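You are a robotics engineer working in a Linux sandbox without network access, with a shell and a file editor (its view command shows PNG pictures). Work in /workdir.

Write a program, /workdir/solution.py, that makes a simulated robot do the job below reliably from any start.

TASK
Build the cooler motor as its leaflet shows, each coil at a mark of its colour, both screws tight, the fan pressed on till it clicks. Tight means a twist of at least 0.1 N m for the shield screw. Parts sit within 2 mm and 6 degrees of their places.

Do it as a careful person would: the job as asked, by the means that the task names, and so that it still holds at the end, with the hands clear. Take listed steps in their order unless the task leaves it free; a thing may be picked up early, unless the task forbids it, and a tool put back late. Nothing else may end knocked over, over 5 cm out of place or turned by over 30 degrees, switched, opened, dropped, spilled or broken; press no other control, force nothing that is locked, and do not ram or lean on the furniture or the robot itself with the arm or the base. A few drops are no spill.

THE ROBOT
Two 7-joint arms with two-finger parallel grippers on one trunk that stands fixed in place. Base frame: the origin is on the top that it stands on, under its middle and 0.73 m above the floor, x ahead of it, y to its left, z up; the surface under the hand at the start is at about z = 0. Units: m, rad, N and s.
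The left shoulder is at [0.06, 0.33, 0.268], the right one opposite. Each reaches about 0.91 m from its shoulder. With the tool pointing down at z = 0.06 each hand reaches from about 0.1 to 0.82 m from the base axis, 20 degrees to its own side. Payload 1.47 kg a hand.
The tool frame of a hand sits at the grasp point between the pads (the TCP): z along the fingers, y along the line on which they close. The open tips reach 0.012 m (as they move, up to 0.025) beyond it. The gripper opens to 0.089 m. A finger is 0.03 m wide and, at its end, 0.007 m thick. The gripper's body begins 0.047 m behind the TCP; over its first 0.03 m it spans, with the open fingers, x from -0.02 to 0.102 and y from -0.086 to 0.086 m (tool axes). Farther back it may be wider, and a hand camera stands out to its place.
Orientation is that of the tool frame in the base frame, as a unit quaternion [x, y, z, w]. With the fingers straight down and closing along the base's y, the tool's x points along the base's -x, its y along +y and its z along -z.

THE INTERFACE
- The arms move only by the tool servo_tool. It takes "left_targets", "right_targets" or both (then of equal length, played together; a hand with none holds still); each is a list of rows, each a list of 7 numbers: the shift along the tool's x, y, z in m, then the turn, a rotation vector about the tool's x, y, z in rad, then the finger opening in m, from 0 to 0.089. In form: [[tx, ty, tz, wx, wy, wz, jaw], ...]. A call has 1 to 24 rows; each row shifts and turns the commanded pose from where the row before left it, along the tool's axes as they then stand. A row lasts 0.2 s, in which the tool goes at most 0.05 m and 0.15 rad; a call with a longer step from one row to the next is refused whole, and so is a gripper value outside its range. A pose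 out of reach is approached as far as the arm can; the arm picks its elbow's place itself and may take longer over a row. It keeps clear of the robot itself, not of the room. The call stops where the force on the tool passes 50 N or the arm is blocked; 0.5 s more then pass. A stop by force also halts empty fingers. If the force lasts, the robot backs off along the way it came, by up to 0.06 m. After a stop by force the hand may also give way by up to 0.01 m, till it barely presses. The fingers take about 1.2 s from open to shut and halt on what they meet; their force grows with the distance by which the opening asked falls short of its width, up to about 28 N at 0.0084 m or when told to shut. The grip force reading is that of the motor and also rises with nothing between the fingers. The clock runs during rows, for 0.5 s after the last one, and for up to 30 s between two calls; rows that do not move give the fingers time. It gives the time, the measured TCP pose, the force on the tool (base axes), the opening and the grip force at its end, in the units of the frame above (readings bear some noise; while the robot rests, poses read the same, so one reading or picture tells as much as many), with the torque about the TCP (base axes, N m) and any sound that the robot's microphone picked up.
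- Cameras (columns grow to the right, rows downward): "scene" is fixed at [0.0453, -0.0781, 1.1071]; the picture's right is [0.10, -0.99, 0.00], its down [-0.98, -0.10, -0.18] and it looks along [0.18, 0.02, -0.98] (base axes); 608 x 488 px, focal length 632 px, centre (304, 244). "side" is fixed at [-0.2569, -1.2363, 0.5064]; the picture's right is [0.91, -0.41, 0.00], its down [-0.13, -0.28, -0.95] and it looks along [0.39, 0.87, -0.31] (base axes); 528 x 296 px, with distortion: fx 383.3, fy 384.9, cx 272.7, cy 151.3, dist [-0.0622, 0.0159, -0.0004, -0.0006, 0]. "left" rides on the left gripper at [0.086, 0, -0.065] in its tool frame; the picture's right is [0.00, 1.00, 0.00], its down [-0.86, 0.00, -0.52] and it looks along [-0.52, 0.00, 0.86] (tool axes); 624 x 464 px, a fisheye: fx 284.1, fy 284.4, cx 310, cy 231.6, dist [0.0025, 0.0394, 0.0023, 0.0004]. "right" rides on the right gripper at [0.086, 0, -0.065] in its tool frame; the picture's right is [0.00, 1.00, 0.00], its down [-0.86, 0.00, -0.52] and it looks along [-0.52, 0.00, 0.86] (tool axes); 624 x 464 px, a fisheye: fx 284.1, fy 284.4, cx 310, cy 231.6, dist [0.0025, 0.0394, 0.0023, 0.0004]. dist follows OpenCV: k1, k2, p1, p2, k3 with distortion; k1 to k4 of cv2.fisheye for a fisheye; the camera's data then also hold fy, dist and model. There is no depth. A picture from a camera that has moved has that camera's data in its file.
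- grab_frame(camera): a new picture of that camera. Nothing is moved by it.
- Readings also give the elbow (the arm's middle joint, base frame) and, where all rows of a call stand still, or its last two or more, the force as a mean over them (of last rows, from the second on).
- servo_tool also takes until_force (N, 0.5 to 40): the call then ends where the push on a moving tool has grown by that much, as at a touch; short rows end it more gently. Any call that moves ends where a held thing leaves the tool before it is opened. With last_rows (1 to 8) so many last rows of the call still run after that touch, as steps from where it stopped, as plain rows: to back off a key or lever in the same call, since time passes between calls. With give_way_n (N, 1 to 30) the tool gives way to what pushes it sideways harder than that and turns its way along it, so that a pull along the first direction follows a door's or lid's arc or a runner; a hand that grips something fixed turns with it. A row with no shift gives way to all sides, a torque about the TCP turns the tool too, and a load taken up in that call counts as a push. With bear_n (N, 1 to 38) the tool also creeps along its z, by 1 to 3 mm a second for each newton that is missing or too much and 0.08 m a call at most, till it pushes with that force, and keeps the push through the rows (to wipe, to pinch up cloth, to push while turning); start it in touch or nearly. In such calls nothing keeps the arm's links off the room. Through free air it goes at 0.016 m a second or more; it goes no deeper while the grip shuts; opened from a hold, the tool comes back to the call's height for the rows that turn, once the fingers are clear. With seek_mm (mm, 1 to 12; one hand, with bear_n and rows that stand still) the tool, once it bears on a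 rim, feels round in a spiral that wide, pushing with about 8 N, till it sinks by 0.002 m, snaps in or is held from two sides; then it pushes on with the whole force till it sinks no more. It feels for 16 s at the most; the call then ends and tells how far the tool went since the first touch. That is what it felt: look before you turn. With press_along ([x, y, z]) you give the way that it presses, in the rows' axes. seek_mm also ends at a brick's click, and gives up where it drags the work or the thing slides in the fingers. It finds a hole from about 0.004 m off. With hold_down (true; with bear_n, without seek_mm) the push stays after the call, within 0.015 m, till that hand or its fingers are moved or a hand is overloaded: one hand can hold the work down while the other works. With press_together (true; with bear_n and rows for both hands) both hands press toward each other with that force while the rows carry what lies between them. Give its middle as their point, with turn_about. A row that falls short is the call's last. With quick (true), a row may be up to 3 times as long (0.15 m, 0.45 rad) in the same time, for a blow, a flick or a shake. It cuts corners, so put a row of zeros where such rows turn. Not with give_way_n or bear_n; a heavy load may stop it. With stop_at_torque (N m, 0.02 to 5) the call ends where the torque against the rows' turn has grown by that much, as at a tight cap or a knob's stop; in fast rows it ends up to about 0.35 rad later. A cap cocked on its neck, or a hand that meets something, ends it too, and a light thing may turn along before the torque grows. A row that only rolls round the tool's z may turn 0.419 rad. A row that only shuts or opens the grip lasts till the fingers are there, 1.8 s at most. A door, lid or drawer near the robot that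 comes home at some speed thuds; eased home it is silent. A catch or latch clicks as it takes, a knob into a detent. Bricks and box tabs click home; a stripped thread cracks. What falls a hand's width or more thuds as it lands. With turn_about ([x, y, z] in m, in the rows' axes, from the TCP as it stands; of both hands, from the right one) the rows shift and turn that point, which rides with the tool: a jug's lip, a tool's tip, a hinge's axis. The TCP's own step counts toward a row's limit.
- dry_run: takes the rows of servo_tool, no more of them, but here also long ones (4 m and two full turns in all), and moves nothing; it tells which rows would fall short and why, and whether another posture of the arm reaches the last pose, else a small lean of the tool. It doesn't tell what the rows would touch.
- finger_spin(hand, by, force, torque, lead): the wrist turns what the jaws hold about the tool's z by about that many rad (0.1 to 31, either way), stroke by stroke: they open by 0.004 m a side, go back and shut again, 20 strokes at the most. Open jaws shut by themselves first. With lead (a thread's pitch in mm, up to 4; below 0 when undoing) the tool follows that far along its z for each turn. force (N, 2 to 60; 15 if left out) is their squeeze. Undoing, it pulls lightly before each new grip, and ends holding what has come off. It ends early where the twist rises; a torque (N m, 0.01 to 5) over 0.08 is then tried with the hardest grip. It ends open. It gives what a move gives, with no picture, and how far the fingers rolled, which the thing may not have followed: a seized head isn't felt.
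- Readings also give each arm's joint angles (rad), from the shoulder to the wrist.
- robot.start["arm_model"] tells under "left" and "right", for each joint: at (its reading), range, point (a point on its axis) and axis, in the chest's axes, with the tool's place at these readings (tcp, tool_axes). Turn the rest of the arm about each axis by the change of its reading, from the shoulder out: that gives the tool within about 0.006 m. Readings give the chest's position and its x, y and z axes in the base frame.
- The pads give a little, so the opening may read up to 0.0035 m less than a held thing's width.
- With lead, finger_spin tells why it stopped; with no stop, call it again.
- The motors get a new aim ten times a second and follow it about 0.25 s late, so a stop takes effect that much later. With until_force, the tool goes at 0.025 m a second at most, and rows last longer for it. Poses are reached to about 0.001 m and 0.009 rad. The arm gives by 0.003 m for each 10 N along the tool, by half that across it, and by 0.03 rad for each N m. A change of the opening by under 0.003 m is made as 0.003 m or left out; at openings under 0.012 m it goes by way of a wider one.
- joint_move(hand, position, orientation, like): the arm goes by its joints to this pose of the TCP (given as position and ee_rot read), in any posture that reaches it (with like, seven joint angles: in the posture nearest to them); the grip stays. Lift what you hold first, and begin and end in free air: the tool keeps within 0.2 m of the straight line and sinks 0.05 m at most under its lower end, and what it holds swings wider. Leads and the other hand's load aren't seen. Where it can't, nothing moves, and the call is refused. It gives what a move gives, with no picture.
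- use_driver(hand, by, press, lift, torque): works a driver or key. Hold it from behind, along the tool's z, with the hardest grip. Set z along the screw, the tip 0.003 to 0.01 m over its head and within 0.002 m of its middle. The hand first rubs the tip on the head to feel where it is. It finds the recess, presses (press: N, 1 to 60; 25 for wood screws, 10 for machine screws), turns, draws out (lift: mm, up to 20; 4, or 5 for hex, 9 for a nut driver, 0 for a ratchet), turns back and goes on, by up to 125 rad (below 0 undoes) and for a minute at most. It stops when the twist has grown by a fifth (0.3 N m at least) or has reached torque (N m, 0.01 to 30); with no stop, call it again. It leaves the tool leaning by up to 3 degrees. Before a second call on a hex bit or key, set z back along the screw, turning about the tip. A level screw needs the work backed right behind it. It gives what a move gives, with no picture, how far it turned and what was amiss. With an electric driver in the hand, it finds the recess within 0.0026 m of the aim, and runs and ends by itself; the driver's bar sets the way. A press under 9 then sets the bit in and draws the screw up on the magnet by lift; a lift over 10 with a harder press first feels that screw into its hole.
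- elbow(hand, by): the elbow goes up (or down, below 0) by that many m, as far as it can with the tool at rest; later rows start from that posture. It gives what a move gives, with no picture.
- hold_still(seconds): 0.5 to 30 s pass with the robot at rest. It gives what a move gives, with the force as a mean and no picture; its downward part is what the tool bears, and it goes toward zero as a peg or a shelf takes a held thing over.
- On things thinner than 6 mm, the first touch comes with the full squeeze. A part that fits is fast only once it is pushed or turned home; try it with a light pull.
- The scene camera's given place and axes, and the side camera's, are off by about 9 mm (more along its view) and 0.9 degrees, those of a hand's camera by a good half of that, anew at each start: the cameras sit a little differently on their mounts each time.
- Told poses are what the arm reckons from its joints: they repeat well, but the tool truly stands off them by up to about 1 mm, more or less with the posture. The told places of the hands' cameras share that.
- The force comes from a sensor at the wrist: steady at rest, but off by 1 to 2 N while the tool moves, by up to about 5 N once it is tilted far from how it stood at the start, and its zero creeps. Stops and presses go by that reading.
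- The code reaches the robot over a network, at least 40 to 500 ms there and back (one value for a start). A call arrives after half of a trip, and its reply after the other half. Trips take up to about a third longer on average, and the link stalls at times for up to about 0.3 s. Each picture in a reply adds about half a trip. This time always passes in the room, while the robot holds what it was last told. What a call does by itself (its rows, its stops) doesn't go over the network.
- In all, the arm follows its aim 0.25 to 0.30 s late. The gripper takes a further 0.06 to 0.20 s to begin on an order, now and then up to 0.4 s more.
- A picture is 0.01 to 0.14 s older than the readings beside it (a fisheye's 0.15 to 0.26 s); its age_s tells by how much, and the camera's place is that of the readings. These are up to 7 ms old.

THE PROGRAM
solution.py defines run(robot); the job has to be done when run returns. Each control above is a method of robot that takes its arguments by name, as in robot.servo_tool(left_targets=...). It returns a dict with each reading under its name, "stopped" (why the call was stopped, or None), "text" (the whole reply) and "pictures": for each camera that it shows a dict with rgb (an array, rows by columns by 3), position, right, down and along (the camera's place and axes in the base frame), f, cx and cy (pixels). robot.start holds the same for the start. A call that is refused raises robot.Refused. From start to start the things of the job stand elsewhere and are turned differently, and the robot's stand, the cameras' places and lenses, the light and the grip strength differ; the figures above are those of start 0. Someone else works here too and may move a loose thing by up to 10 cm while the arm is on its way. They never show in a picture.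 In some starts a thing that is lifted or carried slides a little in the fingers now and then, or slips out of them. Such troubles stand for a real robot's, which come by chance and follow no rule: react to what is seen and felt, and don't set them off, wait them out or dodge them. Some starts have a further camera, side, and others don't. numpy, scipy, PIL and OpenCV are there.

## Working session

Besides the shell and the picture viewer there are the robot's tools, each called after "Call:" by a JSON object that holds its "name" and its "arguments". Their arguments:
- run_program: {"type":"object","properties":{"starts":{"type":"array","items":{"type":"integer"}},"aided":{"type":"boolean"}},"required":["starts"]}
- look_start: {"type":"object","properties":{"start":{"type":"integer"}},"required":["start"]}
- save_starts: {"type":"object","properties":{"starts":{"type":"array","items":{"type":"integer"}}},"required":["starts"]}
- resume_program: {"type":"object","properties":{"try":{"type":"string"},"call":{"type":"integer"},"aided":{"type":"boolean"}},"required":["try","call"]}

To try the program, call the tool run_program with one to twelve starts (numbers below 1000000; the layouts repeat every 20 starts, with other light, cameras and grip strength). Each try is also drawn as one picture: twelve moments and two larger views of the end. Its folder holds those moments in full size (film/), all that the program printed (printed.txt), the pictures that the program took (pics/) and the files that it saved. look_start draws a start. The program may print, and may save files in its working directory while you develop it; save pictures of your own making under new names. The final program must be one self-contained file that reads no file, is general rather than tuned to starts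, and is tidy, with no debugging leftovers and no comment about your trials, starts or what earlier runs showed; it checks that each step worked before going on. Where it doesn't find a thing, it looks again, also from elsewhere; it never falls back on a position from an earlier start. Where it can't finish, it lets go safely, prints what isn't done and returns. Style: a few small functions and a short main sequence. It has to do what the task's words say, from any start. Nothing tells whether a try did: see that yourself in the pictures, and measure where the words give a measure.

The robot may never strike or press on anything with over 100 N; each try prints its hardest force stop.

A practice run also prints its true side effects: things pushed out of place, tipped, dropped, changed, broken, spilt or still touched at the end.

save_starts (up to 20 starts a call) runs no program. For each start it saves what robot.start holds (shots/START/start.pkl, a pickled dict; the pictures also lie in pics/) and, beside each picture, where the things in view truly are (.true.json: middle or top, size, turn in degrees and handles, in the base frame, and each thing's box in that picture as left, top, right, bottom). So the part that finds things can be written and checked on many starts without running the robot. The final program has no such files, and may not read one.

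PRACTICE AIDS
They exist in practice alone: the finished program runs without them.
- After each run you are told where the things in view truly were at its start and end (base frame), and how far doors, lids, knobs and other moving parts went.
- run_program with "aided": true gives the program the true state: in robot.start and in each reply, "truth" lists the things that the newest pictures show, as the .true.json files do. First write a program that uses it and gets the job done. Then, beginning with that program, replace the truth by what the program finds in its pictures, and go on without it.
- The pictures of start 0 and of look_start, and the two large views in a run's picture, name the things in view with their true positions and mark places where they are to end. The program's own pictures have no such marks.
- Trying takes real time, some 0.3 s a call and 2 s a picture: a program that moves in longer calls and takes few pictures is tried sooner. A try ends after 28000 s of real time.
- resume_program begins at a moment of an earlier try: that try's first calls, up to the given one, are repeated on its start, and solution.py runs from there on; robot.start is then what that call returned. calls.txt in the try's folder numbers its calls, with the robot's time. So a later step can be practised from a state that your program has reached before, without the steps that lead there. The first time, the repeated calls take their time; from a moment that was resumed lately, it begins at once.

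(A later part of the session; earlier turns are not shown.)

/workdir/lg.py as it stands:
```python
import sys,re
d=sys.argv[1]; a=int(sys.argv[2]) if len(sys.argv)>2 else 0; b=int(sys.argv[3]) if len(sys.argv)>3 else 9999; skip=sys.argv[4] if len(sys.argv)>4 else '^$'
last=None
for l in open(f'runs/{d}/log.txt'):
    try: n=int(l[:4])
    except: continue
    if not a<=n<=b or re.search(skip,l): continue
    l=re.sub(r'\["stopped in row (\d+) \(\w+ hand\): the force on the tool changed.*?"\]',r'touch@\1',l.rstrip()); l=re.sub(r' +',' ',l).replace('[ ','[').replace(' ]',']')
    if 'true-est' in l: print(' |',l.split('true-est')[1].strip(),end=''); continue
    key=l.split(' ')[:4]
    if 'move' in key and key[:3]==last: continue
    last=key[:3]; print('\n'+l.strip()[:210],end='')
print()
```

```bash
cd /workdir; cat top.txt | head -12; python lg.py 028_start0 55 110 | cut -c1-200 | grep -v "coil\|leaflet\|driver\|fan\|shield\|rotor"; python lg.py 028_start16 60 110 | cut -c1-200
```

```text
02:53:11 348 1.43 
02:57:11 1704 3.81 15 187 15 15 253 253 15 249 15 218 15 15 207 197 15 191 
03:01:11 1932 6.22 15 242 15 15 243 267 15 244 15 241 15 15 250 241 15 242 
03:05:11 1412 0.93 15 252 15 268 15 252 15 254 15 288 15 
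03:09:11 1220 0.99 15 259 15 271 15 263 15 263 
03:13:11 1215 0.61 15 287 15 267 15 251 15 255 
03:17:11 553 0.21 15 255 
03:21:11 578 0.12 15 279 
03:25:11 345 0.04 
03:29:11 300 0.00 
03:33:11 286 0.00 

59 block 2 [(0.445, -0.329, 0.8)]
59 rail 2 [(0.241, -0.333, 0.66)]
59 bearing 8 [(0.24, -0.382, 0.72), (0.24, -0.326, 0.63)]
59 washer 3 [(0.24, -0.271, 0.67)]
59 spacer 5 [(0.172, -0.457, 0.38)]
59 slinger 4 [(0.482, -0.155, 0.7)]
59 screw 11 [(0.334, -0.275, 0.52), (0.395, -0.453, 0.4), (0.075, 0.019, 0.24), (0.536, 0.109, 0.49), (0.278, -0.563, -0.02), (0.249, -0.428, 0.16), (0.373, -0.04, 0.31), (0.536, 0.082, 0.34)]
59 housing [0.3548 -0.0892 0.0207] 0 1.0 0.29
59 block [0.4445 -0.3291 0.0071] 0 1.0 0.8
59 rail [0.2409 -0.3326 0.0034] 0 1.0 0.66
59 bearing [0.2401 -0.382 0.0169] 4 1.0 0.72
59 bearing [0.2399 -0.3259 0.0169] 4 1.0 0.63
59 washer [0.24 -0.2708 0.014] 14 1.0 0.67
59 spacer [0.1721 -0.4572 0.0044] 9 1.0 0.38
59 slinger [0.4817 -0.1547 0.0031] 0 1.0 0.7
59 screw [0.3338 -0.2747 0.0048] -90 0.17 0.52
59 screw [0.3947 -0.4527 0.0048] -88 0.17 0.4
59 dict_values([[0, 90, 180, 270], [45, 135, 225, 315]])
59 ===== washer
59 ===== job 1 t 144.6 real 401 cpu 92
59 move washer 6.0 ('right', np.float64(2.6)) | [0. -1.2 1.] yaw -90.0 59 tilt 0
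63 !! the washer is not where it was; trying again
72 washer 5 [(0.24, -0.271, 0.4)]
72 move washer 6.1 ('right', np.float64(2.6)) | [0.3 -1.1 1.] yaw -90.0 79 tilt 0
76 !! the washer is not where it was; trying again
85 washer 5 [(0.24, -0.271, 0.23)]
101 washer 10 [(0.24, -0.271, 0.24), (0.399, -0.096, -0.46)]
 | [0.8 1.7 0.8] yaw -90.0 72 tilt 0
63 !! the washer is not where it was; trying again
72 washer 5 [(0.24, -0.273, 0.4)]
72 move washer 6.8 ('right', np.float64(2.6)) | [0.5 0.9 0.9] yaw -90.0 57 tilt 0
76 !! the washer is not where it was; trying again
85 washer 5 [(0.24, -0.273, 0.25)]
101 washer 10 [(0.239, -0.273, 0.26)]
101 move washer 6.8 ('right', np.float64(2.6)) | [0.9 1.4 1.1] yaw -90.0 -49 tilt 0
105 !! the washer is not where it was; trying again
```

```bash
cd /workdir; python - <<'E'
import cv2,numpy as np
rows=[cv2.imread(f'runs/028_start{s}/snap0.jpg')[:160,:640] for s in (0,5,16,18)]
cv2.imwrite('v/a.jpg',np.vstack([np.hstack(rows[:2]),np.hstack(rows[2:])]))
E
```

```text
(no output)
```

View /workdir/v/a.jpg

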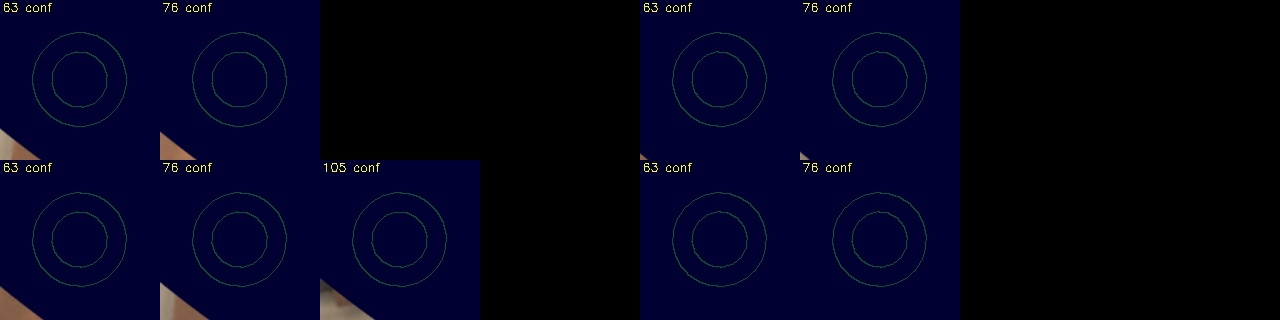

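```bash
cd /workdir; python lg.py 028_start2 62 300 'track|gap| left |touch@|\. servo' | cut -c1-150 | grep -v "^[0-9]* ===== [a-z ]*$" | tail -42; echo; python lg.py 028_start7 135 280 'track|gap| left |\. servo'| cut -c1-150 | grep -v "^[0-9]* ===== [a-z ]*$"
```

```text
98 held bearing [-0.1 0. -1. -0. 0. -0.] | [0.1 -0.7 -0.2] yaw -161.0 -45 tilt 0
101 held bearing [-0. 0.1 0.1 -0.4 -0. 0.4] | [0.1 -1. 0.2] yaw -161.0 -46 tilt 0
110 proud -0.2
111 ===== job 3 t 277.7 real 561 cpu 109
112 move red coil inf None
116 confirm red coil 0.51 [-0.2 -0.2 0. 0. -0. -2.4] | [1.9 -0.1 0.] yaw 92.0 89 tilt 0
119 confirm red coil 0.52 [0.7 -0.9 -0.1 0. 0. 3.4] | [1.2 0.8 0.1] yaw 92.0 92 tilt 0
125 held red coil [-0. -0.2 -0.4 -0.2 -0. 0.1] | [0.8 -0.4 -0.3] yaw 180.0 180 tilt 0
128 held red coil [-0. 0.1 0.5 -0.1 -0. -0.4] | [0.5 0.2 -0.2] yaw -180.0 -179 tilt 0
137 proud -0.8
138 ===== job 4 t 332.5 real 625 cpu 116
139 move red coil inf None
143 confirm red coil 0.43 [0.4 1.2 0.1 -0. -0. 2.7] | [-0.3 0.1 0.1] yaw -175.0 -175 tilt 0
146 confirm red coil 0.4 [-0.2 0.1 0.1 0. -0. -0.3] | [-0.1 0.1 -0.1] yaw -175.0 -175 tilt 0
152 held red coil [-0. 0.1 -0.4 -0.4 0.1 -0.2] | [-0.2 0.1 0.4] yaw 121.0 120 tilt 0
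157 move red coil 0.8 ('left', 0.0)
160 confirm red coil 0.66 [0.9 -1.1 0. -0. -0. -0.2] | [0.1 1.1 -0.] yaw 120.0 120 tilt 0
163 confirm red coil 0.58 [-0.1 0.8 -0.1 0. 0. 0.3] | [0.2 0.3 0.1] yaw 120.0 120 tilt 0
169 held red coil [-0.1 -0.1 -0.6 -0.1 -0. 0.9] | [0.4 -0.3 -0.5] yaw 1.0 0 tilt 0
172 held red coil [-0. -0.2 -1.3 -0.1 -0. 1.] | [-0.2 -0.4 -0.9] yaw 1.0 -1 tilt 0
176 seek stopped in row 8 (left hand): it sank and bears again, or is held from two sides; the commanded pose is now the measured one [-0.6 -2.6 -5.9]
183 proud 0.5
184 ===== job 5 t 440.9 real 774 cpu 132
185 move red coil inf None
195 move red coil inf None
197 confirm red coil 0.52 [2.1 1.1 0.2 0. -0. 0.9] | [-0.3 0.7 -0.] yaw -127.0 -128 tilt 0
200 confirm red coil 0.45 [0.2 -0. 0.2 0. -0. -1.2] | [-0.5 0.7 -0.2] yaw -127.0 -129 tilt 0
206 held red coil [0.1 0.2 0.1 0.7 0. 0.2] | [1.2 0.4 -0.2] yaw 125.0 120 tilt 2
211 move red coil 0.8 ('left', 0.0)
214 confirm red coil 0.63 [0.2 0.1 0. -0. -0. 5.2] | [-0.2 0.9 -0.] yaw 126.0 125 tilt 0
217 confirm red coil 0.58 [-0.5 0.7 0. 0. 0. 0.5] | [0.3 0.2 -0.] yaw 126.0 126 tilt 0
223 held red coil [-0. -0. -1.1 -0.3 -0. 1.9] | [0.7 0.1 -1.1] yaw 90.0 88 tilt 0
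226 held red coil [-0. -0.1 1.1 -0. -0. -0.7] | [0.7 -0.3 -0.3] yaw 90.0 89 tilt 0
235 proud 0.3
236 ===== job 6 t 547.6 real 916 cpu 150
268 red coil 2 [(0.136, 0.134, 0.38)]
268 move red coil inf None | [-1. -0.8 0.] yaw 54.0 58 tilt 0
272 !! the red coil is not where it was; trying again
282 red coil 2 [(0.136, 0.134, 0.36), (0.317, 0.01, 0.42)]
282 move red coil inf None | [-0.9 -0.7 0.2] yaw 54.0 56 tilt 0
286 !! the red coil is not where it was; trying again
296 red coil 2 [(0.136, 0.134, 0.22), (0.318, 0.01, 0.61)]


137 proud 0.2
138 ===== job 4 t 333.6 real 618 cpu 120
139 move red coil inf None
143 confirm red coil 0.67 [-0.9 -0. 0.1 0. -0. 2.2] | [0.4 1. 0.] yaw 50.0 50 tilt 0 | [20.4 -51. 0.] yaw 49.0 50 tilt 0
146 !! the red coil is not where it was; trying again
156 red coil 1 [(0.241, 0.202, 0.61)]
156 move red coil inf None
160 confirm red coil 0.66 [0.1 -0.4 -0.1 0. -0. 0.3] | [-0.5 1.2 0.] yaw 49.0 50 tilt 0
163 confirm red coil 0.62 [-0.2 -0.1 -0. -0. 0. -0.9] | [-0.2 1.3 0.] yaw 49.0 49 tilt 0
167 !! the red coil slipped out; trying again
178 red coil 2 [(0.207, 0.219, 0.45)]
178 move red coil inf None
182 confirm red coil 0.6 [-0.2 -1.3 0. -0. -0. 0.5] | [0.1 0.9 0.] yaw 40.0 41 tilt 0
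185 confirm red coil 0.52 [0. -0.1 0.1 0. -0. 0.1] | [0.1 1. -0.1] yaw 40.0 42 tilt 0
191 held red coil [-0.1 0.1 0.1 0.2 -0. 1.] | [1.1 0.5 -0.] yaw -60.0 -61 tilt 0
196 move red coil 0.9 ('left', 0.0)
199 confirm red coil 0.61 [0.4 -0.8 -0. -0. -0. -0.4] | [0.6 0.8 0.] yaw -59.0 -60 tilt 0
202 confirm red coil 0.61 [0.5 -0. -0.3 -0. -0. 0.4] | [0.1 0.8 0.3] yaw -59.0 -60 tilt 0
208 held red coil [-0. -0. -0.2 0.6 -0. -0.2] | [1.5 0.2 0.1] yaw -90.0 -90 tilt 1
211 held red coil [-0. 0.1 0.9 0.7 -0. 0.8] | [0.9 0.9 0.8] yaw -90.0 -91 tilt 0
220 proud 0.1
221 ===== job 5 t 516.2 real 806 cpu 146
222 move red coil inf None
225 confirm red coil 0.49 [-1.5 -0.3 0.2 0. -0. 0.7] | [0.5 0.2 -0.] yaw -167.0 -166 tilt 0
228 confirm red coil 0.37 [0.3 0. -0.1 0. -0. -0.9] | [0.2 0.1 0.1] yaw -167.0 -167 tilt 0
234 held red coil [-0.1 0.1 0.7 -0.6 0. -0.5] | [-0.9 0.8 1.3] yaw -60.0 -59 tilt 0
239 move red coil 0.9 ('left', 0.0)
242 confirm red coil 0.59 [-0.7 0.2 -0. -0. -0. -1.1] | [-0.3 -0.2 0.] yaw -61.0 -61 tilt 0
245 confirm red coil 0.63 [-0.1 -0.2 -0.2 -0. -0. 0.8] | [-0.2 -0. 0.2] yaw -61.0 -60 tilt 0
251 held red coil [-0.1 0.4 -1.2 0.1 -0. -0.2] | [-0.1 1.6 -0.6] yaw 90.0 90 tilt 0
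254 held red coil [-0.1 -0. 1.4 -0.1 -0. -0.2] | [0.3 1.1 0.8] yaw 90.0 90 tilt 0
263 proud 0.3
264 ===== job 6 t 603.7 real 915 cpu 157
265 move red coil inf None
265 !! neither hand gets at the red coil; trying again
274 red coil 1 [(0.209, 0.219, 0.26)]
274 move red coil inf None
274 !! neither hand gets at the red coil; trying again
```

```bash
cd /workdir; grep -n "red coil [0-9\[]" runs/028_start2/log.txt | grep -v "confirm\|held\|move" | head -6 | cut -c1-160; python lg.py 028_start2 184 196 | cut -c1-220; python lg.py 028_start10 135 200 'track|gap| left |held|proud|touch@'| cut -c1-190 | grep -v "^[0-9]* ===== [a-z ]*$"; grep -n "50 N\|passed\|back" runs/028_start1[03]/log.txt | cut -c1-260
```

```text
11:  60 red coil 7 [(0.095, 0.011, 0.55), (0.202, 0.362, 0.39), (0.135, 0.133, 0.23), (0.199, 0.061, 0.38)]
26:  60 red coil [0.0949 0.0106 0.0199] -178 1.0 0.55
27:  60 red coil [0.2022 0.3622 0.0198] -129 1.0 0.39
28:  60 red coil [0.1993 0.0612 0.0199] 91 1.0 0.38
207: 268 red coil 2 [(0.136, 0.134, 0.38)]
224: 282 red coil 2 [(0.136, 0.134, 0.36), (0.317, 0.01, 0.42)]

184 ===== red coil
184 ===== job 5 t 440.9 real 774 cpu 132
185 move red coil inf None
186 REFUSED joint_move left [0.155 0.4 0.149] [0.9 -0.32 -0.27 -0.09] [0.07 -0.94 0. 3. -0.31 1.57 -0.53] it found no way there; nothing moved
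187 REFUSED joint_move left [0.155 0.4 0.149] [0.9 -0.32 -0.27 -0.09] [0.07 -0.94 0. 3. -0.31 1.57 -0.53] it found no way there; nothing moved
188 REFUSED joint_move left [0.155 0.4 0.149] [0.9 -0.32 -0.27 -0.09] [0.07 -0.94 0. 3. -0.31 1.57 -0.53] it found no way there; nothing moved
189 REFUSED joint_move left [0.155 0.4 0.149] [0.9 -0.32 -0.27 -0.09] [0.07 -0.94 0. 3. -0.31 1.57 -0.53] it found no way there; nothing moved
190 REFUSED joint_move left [0.155 0.4 0.149] [0.9 -0.32 -0.27 -0.09] [0.07 -0.94 0. 3. -0.31 1.57 -0.53] it found no way there; nothing moved
190 REFUSED joint_move left [0.155 0.4 0.149] [0.9 -0.32 -0.27 -0.09] [0.07 -0.94 0. 3. -0.31 1.57 -0.53] it found no way there; nothing moved
191 REFUSED joint_move left [0.155 0.4 0.149] [0.9 -0.32 -0.27 -0.09] [0.07 -0.94 0. 3. -0.31 1.57 -0.53] it found no way there; nothing moved
193 REFUSED joint_move left [0.155 0.4 0.149] [0.9 -0.32 -0.27 -0.09] [0.07 -0.94 0. 3. -0.31 1.57 -0.53] it found no way there; nothing moved
195 REFUSED joint_move left [0.155 0.4 0.149] [0.9 -0.32 -0.27 -0.09] [0.07 -0.94 0. 3. -0.31 1.57 -0.53] it found no way there; nothing moved
195 !! the left arm finds no way; trying again
195 move red coil inf None

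135 . servo_tool r ['stops so far: 1, the hardest at 50 N'] [-0.1 -0.2 -0.2]
136 . servo_tool r ['stops so far: 1, the hardest at 50 N'] [0.2 0. -0.3]
137 . servo_tool r ['stops so far: 1, the hardest at 50 N', "stopped in row 10 (right hand): the force on the tool changed by as much as was asked; the commanded pose now lies on the row's l
138 . servo_tool r ['stops so far: 1, the hardest at 50 N'] [0.1 0. -0.4]
138 ===== job 4 t 362.8 real 647 cpu 119
139 . servo_tool r ['stops so far: 1, the hardest at 50 N'] [-0.2 0.4 -0.3]
139 move red coil inf None
140 . servo_tool l ['stops so far: 1, the hardest at 50 N'] [0.3 0. 0.1]
141 . joint_move r ['stops so far: 1, the hardest at 50 N'] [0.2 -0.2 0.1]
142 . joint_move l ['stops so far: 1, the hardest at 50 N'] [0.1 0.2 -0.1]
143 confirm red coil 0.32 [2.1 9. -6. -94.3 -66.1 -112.] | [-0.2 -8.6 6.3] yaw 125.0 -42 tilt 0
143 !! the red coil lies otherwise than it seemed; trying again
143 move red coil inf None
144 . joint_move l ['stops so far: 1, the hardest at 50 N'] [-0.1 0.2 -0.2]
145 confirm red coil 0.69 [-0.4 1. 0.1 0. 0. 4.6] | [2.2 -0.6 0.] yaw -57.0 -57 tilt 0
146 . servo_tool l ['stops so far: 1, the hardest at 50 N'] [0. 0.4 -0.3]
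147 . servo_tool l ['stops so far: 1, the hardest at 50 N'] [0.2 0.2 0.]
148 confirm red coil 0.46 [0.6 0.1 -0.2 -0. 0. -0.9] | [1.6 -0.7 0.3] yaw -57.0 -58 tilt 0
149 . servo_tool l ['stops so far: 1, the hardest at 50 N'] [0.3 0. -0.2]
150 . servo_tool l ['stops so far: 1, the hardest at 50 N'] [0. 0.2 0.]
151 . servo_tool l ['stops so far: 1, the hardest at 50 N'] [0.1 0.4 0.1]
152 . servo_tool l ['stops so far: 1, the hardest at 50 N'] [0. 0.2 -1.3]
153 . joint_move l ['stops so far: 1, the hardest at 50 N'] [-0.3 0. -1.1] | [-0. -1.1 0.3] yaw -60.0 -59 tilt 0
155 . servo_tool l ['stops so far: 1, the hardest at 50 N'] [0.2 0.2 -0.9]
156 . servo_tool l ['stops so far: 1, the hardest at 50 N'] [0.1 0.1 -1.]
157 . servo_tool l ['stops so far: 1, the hardest at 50 N', "stopped in row 9 (left hand): the force on the tool changed by as much as was asked; the commanded pose now lies on the row's lin
158 . servo_tool l ['stops so far: 1, the hardest at 50 N'] [-0.1 0.1 0.]
159 . servo_tool l ['stops so far: 1, the hardest at 50 N'] [0.1 -0.1 0.]
159 move red coil 0.9 ('left', 0.0)
160 . servo_tool l ['stops so far: 1, the hardest at 50 N'] [0. 0. 0.]
161 . joint_move l ['stops so far: 1, the hardest at 50 N'] [0. 0. 0.2]
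162 confirm red coil 0.62 [-0.9 0.7 -0. -0. -0. -1.4] | [0.9 -1.7 0.] yaw -61.0 -61 tilt 0
163 . servo_tool l ['stops so far: 1, the hardest at 50 N'] [0. 0. 0.1]
164 . servo_tool l ['stops so far: 1, the hardest at 50 N'] [0. 0.1 0.1]
165 confirm red coil 0.57 [0.5 -0.1 -0.3 -0. -0. -0.] | [0.4 -1.6 0.3] yaw -61.0 -61 tilt 0
166 . servo_tool l ['stops so far: 1, the hardest at 50 N'] [0.2 0. 0.2]
167 . servo_tool l ['stops so far: 1, the hardest at 50 N'] [0.1 -0.2 0.1]
168 . servo_tool l ['stops so far: 1, the hardest at 50 N'] [0.2 -0.5 0.3]
169 . servo_tool l ['stops so far: 1, the hardest at 50 N'] [-0.1 0. -0.8]
170 . joint_move l ['stops so far: 1, the hardest at 50 N'] [0. 0. -0.8] | [-0.1 -2. -0.4] yaw -180.0 -179 tilt 1
172 . servo_tool l ['stops so far: 1, the hardest at 50 N'] [0.1 0.1 -0.9]
173 . servo_tool l ['stops so far: 1, the hardest at 50 N'] [0. 0. -1.2] | [-0.2 -1.7 1.1] yaw 179.0 -180 tilt 1
175 . servo_tool l ['stops so far: 1, the hardest at 50 N'] [-0.1 -0.2 -1.]
176 . servo_tool l ['stops so far: 1, the hardest at 50 N'] [0.4 0. -0.8]
177 . servo_tool l ['stops so far: 1, the hardest at 50 N'] [-0.2 -0.3 -0.8]
178 . servo_tool l ['stops so far: 1, the hardest at 50 N'] [0. -0.1 -0.1]
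179 . servo_tool l ['stops so far: 1, the hardest at 50 N'] [0. 0. 0.1]
180 . servo_tool l ['stops so far: 1, the hardest at 50 N'] [-0.1 -0.1 -0.3]
181 . servo_tool l ['stops so far: 1, the hardest at 50 N'] [0.1 -0.1 0.2]
182 . servo_tool l ['stops so far: 1, the hardest at 50 N'] [0.2 -0.2 0.]
183 . servo_tool l ['stops so far: 1, the hardest at 50 N', "stopped in row 12 (left hand): the force on the tool changed by as much as was asked; the commanded pose now lies on the row's li
184 . servo_tool l ['stops so far: 1, the hardest at 50 N'] [0.1 -0.1 0.2]
184 ===== job 5 t 463.4 real 769 cpu 132
185 . servo_tool l ['stops so far: 1, the hardest at 50 N'] [0.1 0. -0.4]
185 move red coil inf None
186 . servo_tool l ['stops so far: 1, the hardest at 50 N'] [0.4 -0.4 -0.1]
187 . joint_move l ['stops so far: 1, the hardest at 50 N'] [0.5 -0.4 -0.2]
188 confirm red coil 0.64 [-1.3 -7.5 6.3 94.3 66.3 112.1] | [1. -1.1 0.] yaw 125.0 125 tilt 0
188 !! the red coil lies otherwise than it seemed; trying again
188 move red coil inf None
189 . joint_move l ['stops so far: 1, the hardest at 50 N'] [0.1 -0.2 -0.1]
190 confirm red coil 0.58 [1. 0.1 -0. -0. -0. -1.9] | [0.1 -1.2 0.] yaw 125.0 123 tilt 0
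191 . servo_tool l ['stops so far: 1, the hardest at 50 N'] [0.5 0. -0.3]
192 . servo_tool l ['stops so far: 1, the hardest at 50 N'] [0.4 -0.1 0.]
193 confirm red coil 0.63 [-0.7 -0.1 -0.1 0. -0. 2.2] | [0.8 -1.1 0.1] yaw 125.0 125 tilt 0
194 . servo_tool l ['stops so far: 1, the hardest at 50 N'] [0.5 -0.1 -0.1]
195 . servo_tool l ['stops so far: 1, the hardest at 50 N'] [0.3 0.1 0.]
196 . servo_tool l ['stops so far: 1, the hardest at 50 N'] [0.5 0. -0.1]
197 . servo_tool l ['stops so far: 1, the hardest at 50 N'] [0.1 -0.1 -1.4]
198 . joint_move l ['stops so far: 1, the hardest at 50 N'] [0.4 -0.3 -1.3]
199 . joint_move l ['stops so far: 1, the hardest at 50 N'] [0.2 -0.4 -0.8] | [0.3 -1.7 0.8] yaw -60.0 -60 tilt 0
runs/028_start10/log.txt:57:  78    . servo_tool l ['stops so far: 1, the hardest at 50 N', 'stopped in row 19 (left hand): the force on the tool passed its limit at 50 N (the readings are from after the stop); the commanded pose is now the me'] [ 0.1 -0.2  1.
runs/028_start10/log.txt:59:  79    . servo_tool l ['stops so far: 1, the hardest at 50 N'] [0.  0.  0.4]
runs/028_start10/log.txt:60:  80    . servo_tool l ['stops so far: 1, the hardest at 50 N'] [ 0.1 -0.1  0.3]
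runs/028_start10/log.txt:61:  81    . servo_tool l ['stops so far: 1, the hardest at 50 N'] [ 0.  -0.3  0. ]
runs/028_start10/log.txt:62:  82    . servo_tool l ['stops so far: 1, the hardest at 50 N'] [ 0.  -0.1  0.2]
runs/028_start10/log.txt:63:  83    . servo_tool l ['stops so far: 1, the hardest at 50 N'] [ 0.1 -0.1  0.4]
runs/028_start10/log.txt:64:  84    . servo_tool l ['stops so far: 1, the hardest at 50 N', "stopped in row 11 (left hand): the force on the tool changed by as much as was asked; the commanded pose now lies on the row's line, as far along as t"] [-0.1 -0.1  0.
runs/028_start10/log.txt:66:  85    . servo_tool l ['stops so far: 1, the hardest at 50 N'] [ 0.2 -0.3  0.1]
runs/028_start10/log.txt:69:  86    . servo_tool l ['stops so far: 1, the hardest at 50 N'] [ 0.  -0.2  0.1]
runs/028_start10/log.txt:71:  87    . servo_tool r ['stops so far: 1, the hardest at 50 N'] [-0.1 -0.1 -0.2]
runs/028_start10/log.txt:72:  88    . joint_move l ['stops so far: 1, the hardest at 50 N'] [-0.2  0.2  0.5]
runs/028_start10/log.txt:73:  89    . joint_move r ['stops so far: 1, the hardest at 50 N'] [ 0.2 -0.3 -0.5]
runs/028_start10/log.txt:76:  91    . servo_tool r ['stops so far: 1, the hardest at 50 N'] [-0.2 -0.5 -0.4]
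runs/028_start10/log.txt:77:  92    . servo_tool r ['stops so far: 1, the hardest at 50 N'] [-0.3 -0.3 -0.5]
runs/028_start10/log.txt:80:  94    . servo_tool r ['stops so far: 1, the hardest at 50 N'] [ 0.1  0.2 -0.4]
runs/028_start10/log.txt:81:  95    . servo_tool r ['stops so far: 1, the hardest at 50 N'] [ 0.3 -0.6 -0.6]
runs/028_start10/log.txt:82:  96    . servo_tool r ['stops so far: 1, the hardest at 50 N'] [ 0.  -0.7 -0.2]
runs/028_start10/log.txt:84:  97    . servo_tool r ['stops so far: 1, the hardest at 50 N'] [ 0.4 -0.5 -1. ]
runs/028_start10/log.txt:85:  98    . joint_move r ['stops so far: 1, the hardest at 50 N'] [ 0.1 -0.5 -0.4]
runs/028_start10/log.txt:89: 100    . servo_tool r ['stops so far: 1, the hardest at 50 N'] [ 0.  -0.5 -0.3]
runs/028_start10/log.txt:90: 101    . servo_tool r ['stops so far: 1, the hardest at 50 N'] [ 0.2 -0.5 -0.8]
runs/028_start10/log.txt:94: 103    . servo_tool r ['stops so far: 1, the hardest at 50 N'] [ 0.4 -0.4 -0.9]
runs/028_start10/log.txt:95: 104    . servo_tool r ['stops so far: 1, the hardest at 50 N'] [ 0.5 -0.2 -0.3]
runs/028_start10/log.txt:96: 105    . servo_tool r ['stops so far: 1, the hardest at 50 N', "stopped in row 21 (right hand): the force on the tool changed by as much as was asked; the commanded pose now lies on the row's line, as far along as "] [ 0.1 -1.   0.
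runs/028_start10/log.txt:98: 106    . servo_tool r ['stops so far: 1, the hardest at 50 N'] [ 0.1 -0.6 -0.1]
runs/028_start10/log.txt:99: 107    . servo_tool r ['stops so far: 1, the hardest at 50 N'] [ 0.1 -0.1 -0.6]
runs/028_start10/log.txt:100: 108    . servo_tool r ['stops so far: 1, the hardest at 50 N'] [ 0.1 -0.2  0.1]
runs/028_start10/log.txt:101: 109    . servo_tool r ['stops so far: 1, the hardest at 50 N'] [ 0.1 -0.2  0.1]
runs/028_start10/log.txt:102: 110    . servo_tool r ['stops so far: 1, the hardest at 50 N'] [ 0.2  0.  -0.1]
runs/028_start10/log.txt:103: 111    . servo_tool r ['stops so far: 1, the hardest at 50 N', "stopped in row 12 (right hand): the force on the tool changed by as much as was asked; the commanded pose now lies on the row's line, as far along as "] [ 0.  -0.2  0
runs/028_start10/log.txt:105: 112    . servo_tool r ['stops so far: 1, the hardest at 50 N'] [-0.1 -0.2 -0.4]
runs/028_start10/log.txt:108: 113    . servo_tool r ['stops so far: 1, the hardest at 50 N'] [0.2 0.1 0.1]
runs/028_start10/log.txt:110: 114    . servo_tool r ['stops so far: 1, the hardest at 50 N'] [0.2 0.2 0. ]
runs/028_start10/log.txt:111: 115    . joint_move r ['stops so far: 1, the hardest at 50 N'] [ 0.2  0.1 -0.4]
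runs/028_start10/log.txt:114: 117    . servo_tool r ['stops so far: 1, the hardest at 50 N'] [-0.3 -0.3  0.2]
runs/028_start10/log.txt:115: 118    . servo_tool r ['stops so far: 1, the hardest at 50 N'] [ 0.3  0.  -0.1]
runs/028_start10/log.txt:118: 120    . servo_tool r ['stops so far: 1, the hardest at 50 N'] [0.2 0.  0.2]
runs/028_start10/log.txt:119: 121    . servo_tool r ['stops so far: 1, the hardest at 50 N'] [ 0.3 -0.1  0.1]
runs/028_start10/log.txt:120: 122    . servo_tool r ['stops so far: 1, the hardest at 50 N'] [ 0.1 -0.1  0.2]
runs/028_start10/log.txt:122: 123    . servo_tool r ['stops so far: 1, the hardest at 50 N'] [-0.1  0.2 -0.7]
runs/028_start10/log.txt:123: 124    . joint_move r ['stops so far: 1, the hardest at 50 N'] [ 0.2  0.3 -1.1]
runs/028_start10/log.txt:127: 126    . servo_tool r ['stops so far: 1, the hardest at 50 N'] [ 0.3  0.2 -0.9]
runs/028_start10/log.txt:128: 127    . servo_tool r ['stops so far: 1, the hardest at 50 N'] [ 0.2  0.3 -1.1]
runs/028_start10/log.txt:132: 129    . servo_tool r ['stops so far: 1, the hardest at 50 N'] [ 0.3  0.4 -1. ]
runs/028_start10/log.txt:133: 130    . servo_tool r ['stops so far: 1, the hardest at 50 N'] [-0.2 -0.1 -1.1]
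runs/028_start10/log.txt:134: 131    . servo_tool r ['stops so far: 1, the hardest at 50 N'] [-0.1  0.1 -1.2]
runs/028_start10/log.txt:136: 132    . servo_tool r ['stops so far: 1, the hardest at 50 N'] [-0.3  0.1 -0.2]
runs/028_start10/log.txt:137: 133    . servo_tool r ['stops so far: 1, the hardest at 50 N'] [ 0.2 -0.1 -0.4]
runs/028_start10/log.txt:138: 134    . servo_tool r ['stops so far: 1, the hardest at 50 N'] [ 0.1  0.1 -0.2]
runs/028_start10/log.txt:139: 135    . servo_tool r ['stops so far: 1, the hardest at 50 N'] [-0.1 -0.2 -0.2]
runs/028_start10/log.txt:140: 136    . servo_tool r ['stops so far: 1, the hardest at 50 N'] [ 0.2  0.  -0.3]
runs/028_start10/log.txt:141: 137    . servo_tool r ['stops so far: 1, the hardest at 50 N', "stopped in row 10 (right hand): the force on the tool changed by as much as was asked; the commanded pose now lies on the row's line, as far along as "] [-0.4 -0.5  2
runs/028_start10/log.txt:143: 138    . servo_tool r ['stops so far: 1, the hardest at 50 N'] [ 0.1  0.  -0.4]
runs/028_start10/log.txt:146: 139    . servo_tool r ['stops so far: 1, the hardest at 50 N'] [-0.2  0.4 -0.3]
runs/028_start10/log.txt:151: 140    . servo_tool l ['stops so far: 1, the hardest at 50 N'] [0.3 0.  0.1]
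runs/028_start10/log.txt:152: 141    . joint_move r ['stops so far: 1, the hardest at 50 N'] [ 0.2 -0.2  0.1]
runs/028_start10/log.txt:153: 142    . joint_move l ['stops so far: 1, the hardest at 50 N'] [ 0.1  0.2 -0.1]
runs/028_start10/log.txt:161: 144    . joint_move l ['stops so far: 1, the hardest at 50 N'] [-0.1  0.2 -0.2]
runs/028_start10/log.txt:164: 146    . servo_tool l ['stops so far: 1, the hardest at 50 N'] [ 0.   0.4 -0.3]
runs/028_start10/log.txt:165: 147    . servo_tool l ['stops so far: 1, the hardest at 50 N'] [0.2 0.2 0. ]
runs/028_start10/log.txt:168: 149    . servo_tool l ['stops so far: 1, the hardest at 50 N'] [ 0.3  0.  -0.2]
runs/028_start10/log.txt:169: 150    . servo_tool l ['stops so far: 1, the hardest at 50 N'] [0.  0.2 0. ]
runs/028_start10/log.txt:170: 151    . servo_tool l ['stops so far: 1, the hardest at 50 N'] [0.1 0.4 0.1]
< truncated lines 157-560 >
... asked; the commanded pose now lies on the row's line, as far along as "] [-0.5  0.5 -1
runs/028_start13/log.txt:511: 377    . servo_tool r ['the right tool went since the first touch: [-0.0008, 0.0001, -0.0136]', 'stops so far: 4, the hardest at 50 N', 'stopped in row 8 (right hand): it sank and bears again, or is held from two sides; the comman
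runs/028_start13/log.txt:513: 378    . servo_tool r ['stops so far: 4, the hardest at 50 N', "stopped in row 1 (right hand): the force on the tool changed by as much as was asked; the commanded pose now lies on the row's line, as far along as t"] [-0.1  0.6  0
runs/028_start13/log.txt:515: 379    . servo_tool r ['stops so far: 4, the hardest at 50 N'] [0.2 0.6 0.1]
runs/028_start13/log.txt:516: 380    . servo_tool r ['stops so far: 4, the hardest at 50 N'] [ 0.3  0.7 -0.1]
runs/028_start13/log.txt:517: 381    . servo_tool r ['stops so far: 4, the hardest at 50 N'] [0.2 0.4 0. ]
runs/028_start13/log.txt:518: 382    . servo_tool r ['stops so far: 4, the hardest at 50 N'] [0.3 0.5 0. ]
runs/028_start13/log.txt:519: 383    . servo_tool r ['stops so far: 4, the hardest at 50 N'] [0.2 0.5 0. ]
runs/028_start13/log.txt:520: 384    . servo_tool r ['stops so far: 4, the hardest at 50 N', "stopped in row 11 (right hand): the force on the tool changed by as much as was asked; the commanded pose now lies on the row's line, as far along as "] [0.4 0.7 0. ]
runs/028_start13/log.txt:522: 385    . servo_tool r ['stops so far: 4, the hardest at 50 N'] [ 0.   0.7 -0.3]
runs/028_start13/log.txt:525: 386    . servo_tool r ['stops so far: 4, the hardest at 50 N'] [ 0.   0.4 -0.4]
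runs/028_start13/log.txt:527: 387    . servo_tool r ['stops so far: 4, the hardest at 50 N'] [-0.2  0.4 -0.3]
runs/028_start13/log.txt:528: 388    . joint_move r ['stops so far: 4, the hardest at 50 N'] [ 0.3  0.3 -0.1]
runs/028_start13/log.txt:531: 390    . servo_tool r ['stops so far: 4, the hardest at 50 N'] [ 0.2  0.8 -0.3]
runs/028_start13/log.txt:532: 391    . servo_tool r ['stops so far: 4, the hardest at 50 N'] [ 0.2  0.7 -0.2]
runs/028_start13/log.txt:535: 393    . servo_tool r ['stops so far: 4, the hardest at 50 N'] [ 0.2  0.7 -0.3]
runs/028_start13/log.txt:536: 394    . servo_tool r ['stops so far: 4, the hardest at 50 N'] [ 0.4  0.6 -0.1]
runs/028_start13/log.txt:537: 395    . servo_tool r ['stops so far: 4, the hardest at 50 N'] [ 0.5  0.5 -0.1]
runs/028_start13/log.txt:539: 396    . servo_tool r ['stops so far: 4, the hardest at 50 N'] [ 0.5  0.5 -3.2]
runs/028_start13/log.txt:540: 397    . joint_move r ['stops so far: 4, the hardest at 50 N'] [ 0.1  0.6 -3.2]
runs/028_start13/log.txt:544: 399    . servo_tool r ['stops so far: 4, the hardest at 50 N'] [-0.2  0.4 -3.1]
runs/028_start13/log.txt:545: 400    . servo_tool r ['stops so far: 4, the hardest at 50 N'] [ 0.1  0.4 -2.8]
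runs/028_start13/log.txt:549: 402    . servo_tool r ['stops so far: 4, the hardest at 50 N'] [ 0.2  0.6 -3. ]
runs/028_start13/log.txt:550: 403    . servo_tool r ['stops so far: 4, the hardest at 50 N'] [ 0.1  0.7 -3. ]
runs/028_start13/log.txt:551: 404    . servo_tool r ['stops so far: 4, the hardest at 50 N', "stopped in row 13 (right hand): the force on the tool changed by as much as was asked; the commanded pose now lies on the row's line, as far along as "] [ 0.2  0.6 -2
runs/028_start13/log.txt:553: 405    . servo_tool r ['the right tool went since the first touch: [-0.0025, 0.0008, -0.0241]', 'stops so far: 4, the hardest at 50 N', 'stopped in row 8 (right hand): it sank and bears again, or is held from two sides; the comman
runs/028_start13/log.txt:555: 406    . servo_tool r ['stops so far: 4, the hardest at 50 N', "stopped in row 2 (right hand): the force on the tool changed by as much as was asked; the commanded pose now lies on the row's line, as far along as t"] [ 1.5  0.6 -2
runs/028_start13/log.txt:557: 407    . servo_tool r ['stops so far: 4, the hardest at 50 N'] [0.1 0.4 0. ]
runs/028_start13/log.txt:558: 408    . servo_tool r ['stops so far: 4, the hardest at 50 N'] [0.1 0.5 0.1]
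runs/028_start13/log.txt:559: 409    . servo_tool r ['stops so far: 4, the hardest at 50 N'] [0.  0.7 0. ]
runs/028_start13/log.txt:560: 410    . servo_tool r ['stops so far: 4, the hardest at 50 N'] [-0.1  0.7 -0.1]
runs/028_start13/log.txt:561: 411    . servo_tool r ['stops so far: 4, the hardest at 50 N'] [0.1 0.4 0.4]
runs/028_start13/log.txt:562: 412    . servo_tool r ['stops so far: 4, the hardest at 50 N', "stopped in row 11 (right hand): the force on the tool changed by as much as was asked; the commanded pose now lies on the row's line, as far along as "] [0.4 0.6 1. ]
runs/028_start13/log.txt:564: 413    . servo_tool r ['stops so far: 4, the hardest at 50 N'] [ 0.3  0.5 -0.1]
runs/028_start13/log.txt:567: 414    . servo_tool r ['stops so far: 4, the hardest at 50 N'] [ 0.4  0.2 -0.1]
runs/028_start13/log.txt:569: 415    . servo_tool r ['stops so far: 4, the hardest at 50 N'] [0.3 0.3 0. ]
runs/028_start13/log.txt:570: 416    . joint_move r ['stops so far: 4, the hardest at 50 N'] [0.1 0.6 0.3]
runs/028_start13/log.txt:573: 418    . servo_tool r ['stops so far: 4, the hardest at 50 N'] [0.1 0.6 0.1]
runs/028_start13/log.txt:574: 419    . servo_tool r ['stops so far: 4, the hardest at 50 N'] [-0.3  0.4  0.2]
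runs/028_start13/log.txt:577: 421    . servo_tool r ['stops so far: 4, the hardest at 50 N'] [-0.4  0.6 -0.1]
runs/028_start13/log.txt:578: 422    . servo_tool r ['stops so far: 4, the hardest at 50 N'] [-0.4  0.5 -0.1]
runs/028_start13/log.txt:579: 423    . servo_tool r ['stops so far: 4, the hardest at 50 N'] [-0.5  0.3  0.3]
runs/028_start13/log.txt:581: 424    . servo_tool r ['stops so far: 4, the hardest at 50 N'] [ 0.1  0.4 -0.2]
runs/028_start13/log.txt:582: 425    . joint_move r ['stops so far: 4, the hardest at 50 N'] [-0.1  0.5 -0.2]
runs/028_start13/log.txt:586: 427    . servo_tool r ['stops so far: 4, the hardest at 50 N'] [ 0.1  0.6 -0.2]
runs/028_start13/log.txt:587: 428    . servo_tool r ['stops so far: 4, the hardest at 50 N'] [0.2 0.5 0. ]
runs/028_start13/log.txt:591: 430    . servo_tool r ['stops so far: 4, the hardest at 50 N'] [0.2 0.5 0.1]
runs/028_start13/log.txt:592: 431    . servo_tool r ['stops so far: 4, the hardest at 50 N'] [0.  0.4 0. ]
runs/028_start13/log.txt:593: 432    . servo_tool r ['stops so far: 4, the hardest at 50 N'] [-0.5  0.7 -0.1]
runs/028_start13/log.txt:594: 433    . servo_tool r ['stops so far: 4, the hardest at 50 N', "stopped in row 3 (right hand): the force on the tool changed by as much as was asked; the commanded pose now lies on the row's line, as far along as t"] [-0.7  0.8  0
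runs/028_start13/log.txt:596: 434    . servo_tool r ['stops so far: 4, the hardest at 50 N'] [-0.1  0.7  0. ]
runs/028_start13/log.txt:597: 435    . servo_tool r ['stops so far: 4, the hardest at 50 N'] [-0.1  0.4 -0.2]
runs/028_start13/log.txt:598: 436    . servo_tool r ['stops so far: 4, the hardest at 50 N'] [-0.1  0.5 -0.2]
runs/028_start13/log.txt:599: 437    . servo_tool r ['stops so far: 4, the hardest at 50 N'] [ 0.   0.4 -0.2]
runs/028_start13/log.txt:600: 438    . servo_tool r ['stops so far: 4, the hardest at 50 N'] [ 0.   0.4 -0.2]
runs/028_start13/log.txt:601: 439    . servo_tool r ['stops so far: 4, the hardest at 50 N', "stopped in row 10 (right hand): the force on the tool changed by as much as was asked; the commanded pose now lies on the row's line, as far along as "] [0.2 0.4 0.2]
runs/028_start13/log.txt:603: 440    . servo_tool r ['stops so far: 4, the hardest at 50 N', "stopped in row 4 (right hand): the force on the tool changed by as much as was asked; the commanded pose now lies on the row's line, as far along as t"] [-0.3  0.5  0
runs/028_start13/log.txt:605: 441    . servo_tool r ['stops so far: 4, the hardest at 50 N'] [0.  0.7 0.2]
runs/028_start13/log.txt:607: 442    . servo_tool r ['stops so far: 4, the hardest at 50 N'] [0.3 0.4 0. ]
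runs/028_start13/log.txt:609: 443    . servo_tool r ['stops so far: 4, the hardest at 50 N'] [0.2 0.4 0. ]
runs/028_start13/log.txt:610: 444    . joint_move r ['stops so far: 4, the hardest at 50 N'] [ 0.2  0.6 -0.4]
runs/028_start13/log.txt:613: 446    . servo_tool r ['stops so far: 4, the hardest at 50 N'] [ 0.3  0.6 -0.4]
runs/028_start13/log.txt:614: 447    . joint_move r ['stops so far: 4, the hardest at 50 N'] [ 0.2  1.1 -0.2]
runs/028_start13/log.txt:615: 449    . joint_move r ['stops so far: 4, the hardest at 50 N'] [ 0.4  0.9 -0.3]
runs/028_start13/log.txt:616: 451    . joint_move r ['stops so far: 4, the hardest at 50 N'] [ 0.4  0.2 -0.2]
runs/028_start13/log.txt:617: 453    . joint_move r ['stops so far: 4, the hardest at 50 N'] [ 0.8  0.9 -0.1]
runs/028_start13/log.txt:665: 455    . joint_move r ['stops so far: 4, the hardest at 50 N'] [0.7 1.  0.1]
runs/028_start13/log.txt:666: 457    . joint_move r ['stops so far: 4, the hardest at 50 N'] [ 0.5  0.6 -0.1]
runs/028_start13/log.txt:667: 459    . joint_move r ['stops so far: 4, the hardest at 50 N'] [ 0.2  0.3 -0.2]
runs/028_start13/log.txt:668: 461    . joint_move r ['stops so far: 4, the hardest at 50 N'] [ 0.5  0.  -0.2]
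runs/028_start13/log.txt:670: 463    . joint_move r ['stops so far: 4, the hardest at 50 N'] [0.4 0.6 0. ]
runs/028_start13/log.txt:671: 465    . joint_move r ['stops so far: 4, the hardest at 50 N'] [ 0.5  0.  -0.3]
runs/028_start13/log.txt:672: 467    . joint_move r ['stops so far: 4, the hardest at 50 N'] [-0.2 -0.1  0. ]
runs/028_start13/log.txt:673: 469    . joint_move r ['stops so far: 4, the hardest at 50 N'] [-0.3 -0.5 -0.2]
runs/028_start13/log.txt:674: 471    . joint_move r ['stops so far: 4, the hardest at 50 N'] [ 0.5 -0.2 -0.2]
runs/028_start13/log.txt:675: 473    . joint_move r ['stops so far: 4, the hardest at 50 N'] [ 0.1  0.3 -0.5]
runs/028_start13/log.txt:676: 475    . joint_move r ['stops so far: 4, the hardest at 50 N'] [ 0.1 -0.2  0. ]
runs/028_start13/log.txt:677: 477    . joint_move r ['stops so far: 4, the hardest at 50 N'] [1.2 1.3 0. ]
runs/028_start13/log.txt:678: 479    . joint_move r ['stops so far: 4, the hardest at 50 N'] [0.  0.3 0. ]
runs/028_start13/log.txt:680: 481    . joint_move r ['stops so far: 4, the hardest at 50 N'] [ 0.1 -0.1  0.2]
runs/028_start13/log.txt:681: 483    . joint_move r ['stops so far: 4, the hardest at 50 N'] [ 0.3 -0.1  0.2]
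runs/028_start13/log.txt:682: 485    . joint_move r ['stops so far: 4, the hardest at 50 N'] [-0.2 -0.2  0.6]
runs/028_start13/log.txt:683: 487    . joint_move r ['stops so far: 4, the hardest at 50 N'] [-0.2 -0.3  0.3]
runs/028_start13/log.txt:684: 489    . joint_move r ['stops so far: 4, the hardest at 50 N'] [ 0.2 -0.4  0. ]
runs/028_start13/log.txt:685: 491    . joint_move r ['stops so far: 4, the hardest at 50 N'] [0.9 0.9 0.2]
runs/028_start13/log.txt:686: 493    . joint_move r ['stops so far: 4, the hardest at 50 N'] [ 0.5 -0.1 -0.2]
runs/028_start13/log.txt:687: 495    . joint_move r ['stops so far: 4, the hardest at 50 N'] [-0.4 -0.1  0.4]
runs/028_start13/log.txt:688: 497    . joint_move r ['stops so far: 4, the hardest at 50 N'] [0.1 0.  0.2]
runs/028_start13/log.txt:689: 499    . joint_move r ['stops so far: 4, the hardest at 50 N'] [-0.1 -0.2  0.2]
runs/028_start13/log.txt:690: 501    . joint_move r ['stops so far: 4, the hardest at 50 N'] [0.5 0.5 0.1]
runs/028_start13/log.txt:691: 503    . joint_move r ['stops so far: 4, the hardest at 50 N'] [0.  0.4 0.2]
runs/028_start13/log.txt:692: 505    . joint_move r ['stops so far: 4, the hardest at 50 N'] [ 0.   0.7 -0.5]
runs/028_start13/log.txt:693: 507    . servo_tool l ['stops so far: 4, the hardest at 50 N'] [-0.9  0.2  0.9]
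runs/028_start13/log.txt:694: 508    . joint_move r ['stops so far: 4, the hardest at 50 N'] [0.3 0.4 0. ]
runs/028_start13/log.txt:695: 509    . joint_move l ['stops so far: 4, the hardest at 50 N'] [-0.1 -0.9  1.3]
runs/028_start13/log.txt:697: 511    . joint_move l ['stops so far: 4, the hardest at 50 N'] [-2.1  2.3  0.5]
runs/028_start13/log.txt:698: 513    . joint_move l ['stops so far: 4, the hardest at 50 N'] [-0.9  0.8  1. ]
runs/028_start13/log.txt:699: 515    . joint_move l ['stops so far: 4, the hardest at 50 N'] [-1.5  0.8  0.8]
runs/028_start13/log.txt:700: 517    . joint_move l ['stops so far: 4, the hardest at 50 N'] [-1.5  0.8  0.8]
runs/028_start13/log.txt:701: 519    . joint_move l ['stops so far: 4, the hardest at 50 N'] [-0.3  2.1  1.8]
runs/028_start13/log.txt:702: 521    . joint_move l ['stops so far: 4, the hardest at 50 N'] [-1.5  1.2  0.8]
runs/028_start13/log.txt:703: 523    . joint_move l ['stops so far: 4, the hardest at 50 N'] [-1.5  1.1  0.9]
runs/028_start13/log.txt:704: 525    . joint_move l ['stops so far: 4, the hardest at 50 N'] [ 0.  -1.7  0.8]
runs/028_start13/log.txt:705: 527    . joint_move l ['stops so far: 4, the hardest at 50 N'] [-0.2 -1.3  0.4]
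runs/028_start13/log.txt:706: 529    . joint_move l ['stops so far: 4, the hardest at 50 N'] [-0.1 -1.5  1.1]
runs/028_start13/log.txt:707: 531    . joint_move l ['stops so far: 4, the hardest at 50 N'] [-0.4  0.   1.7]
runs/028_start13/log.txt:708: 533    . joint_move l ['stops so far: 4, the hardest at 50 N'] [-1.2 -0.9  0.5]
runs/028_start13/log.txt:709: 535    . joint_move l ['stops so far: 4, the hardest at 50 N'] [-1.7  1.   0.7]
runs/028_start13/log.txt:710: 537    . joint_move l ['stops so far: 4, the hardest at 50 N'] [-1.2  0.   1.2]
runs/028_start13/log.txt:711: 538    . joint_move r ['stops so far: 4, the hardest at 50 N'] [ 0.  -0.2  0.3]
runs/028_start13/log.txt:712: 540    . joint_move r ['stops so far: 4, the hardest at 50 N'] [ 0.1 -0.3  0.5]
runs/028_start13/log.txt:713: 542    . joint_move r ['stops so far: 4, the hardest at 50 N'] [-0.3 -0.6  0. ]
runs/028_start13/log.txt:714: 544    . joint_move r ['stops so far: 4, the hardest at 50 N'] [-0.6  0.1  0.4]
runs/028_start13/log.txt:715: 546    . joint_move r ['stops so far: 4, the hardest at 50 N'] [-0.4 -0.3  0.3]
runs/028_start13/log.txt:716: 548    . joint_move r ['stops so far: 4, the hardest at 50 N'] [-0.5 -0.4  0.4]
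runs/028_start13/log.txt:717: 550    . joint_move r ['stops so far: 4, the hardest at 50 N'] [0.8 0.6 0.3]
runs/028_start13/log.txt:718: 552    . joint_move r ['stops so far: 4, the hardest at 50 N'] [0.5 0.9 0.4]
runs/028_start13/log.txt:719: 554    . joint_move r ['stops so far: 4, the hardest at 50 N'] [-0.2 -0.1  0.3]
runs/028_start13/log.txt:720: 556    . joint_move r ['stops so far: 4, the hardest at 50 N'] [0.1 0.8 0.3]
runs/028_start13/log.txt:721: 558    . joint_move r ['stops so far: 4, the hardest at 50 N'] [0.4 0.3 0.1]
runs/028_start13/log.txt:722: 560    . joint_move r ['stops so far: 4, the hardest at 50 N'] [-0.5 -0.6  0.2]
runs/028_start13/log.txt:723: 562    . joint_move r ['stops so far: 4, the hardest at 50 N'] [0.2 0.2 0.1]
runs/028_start13/log.txt:724: 564    . joint_move r ['stops so far: 4, the hardest at 50 N'] [ 0.7  0.4 -0.1]
```

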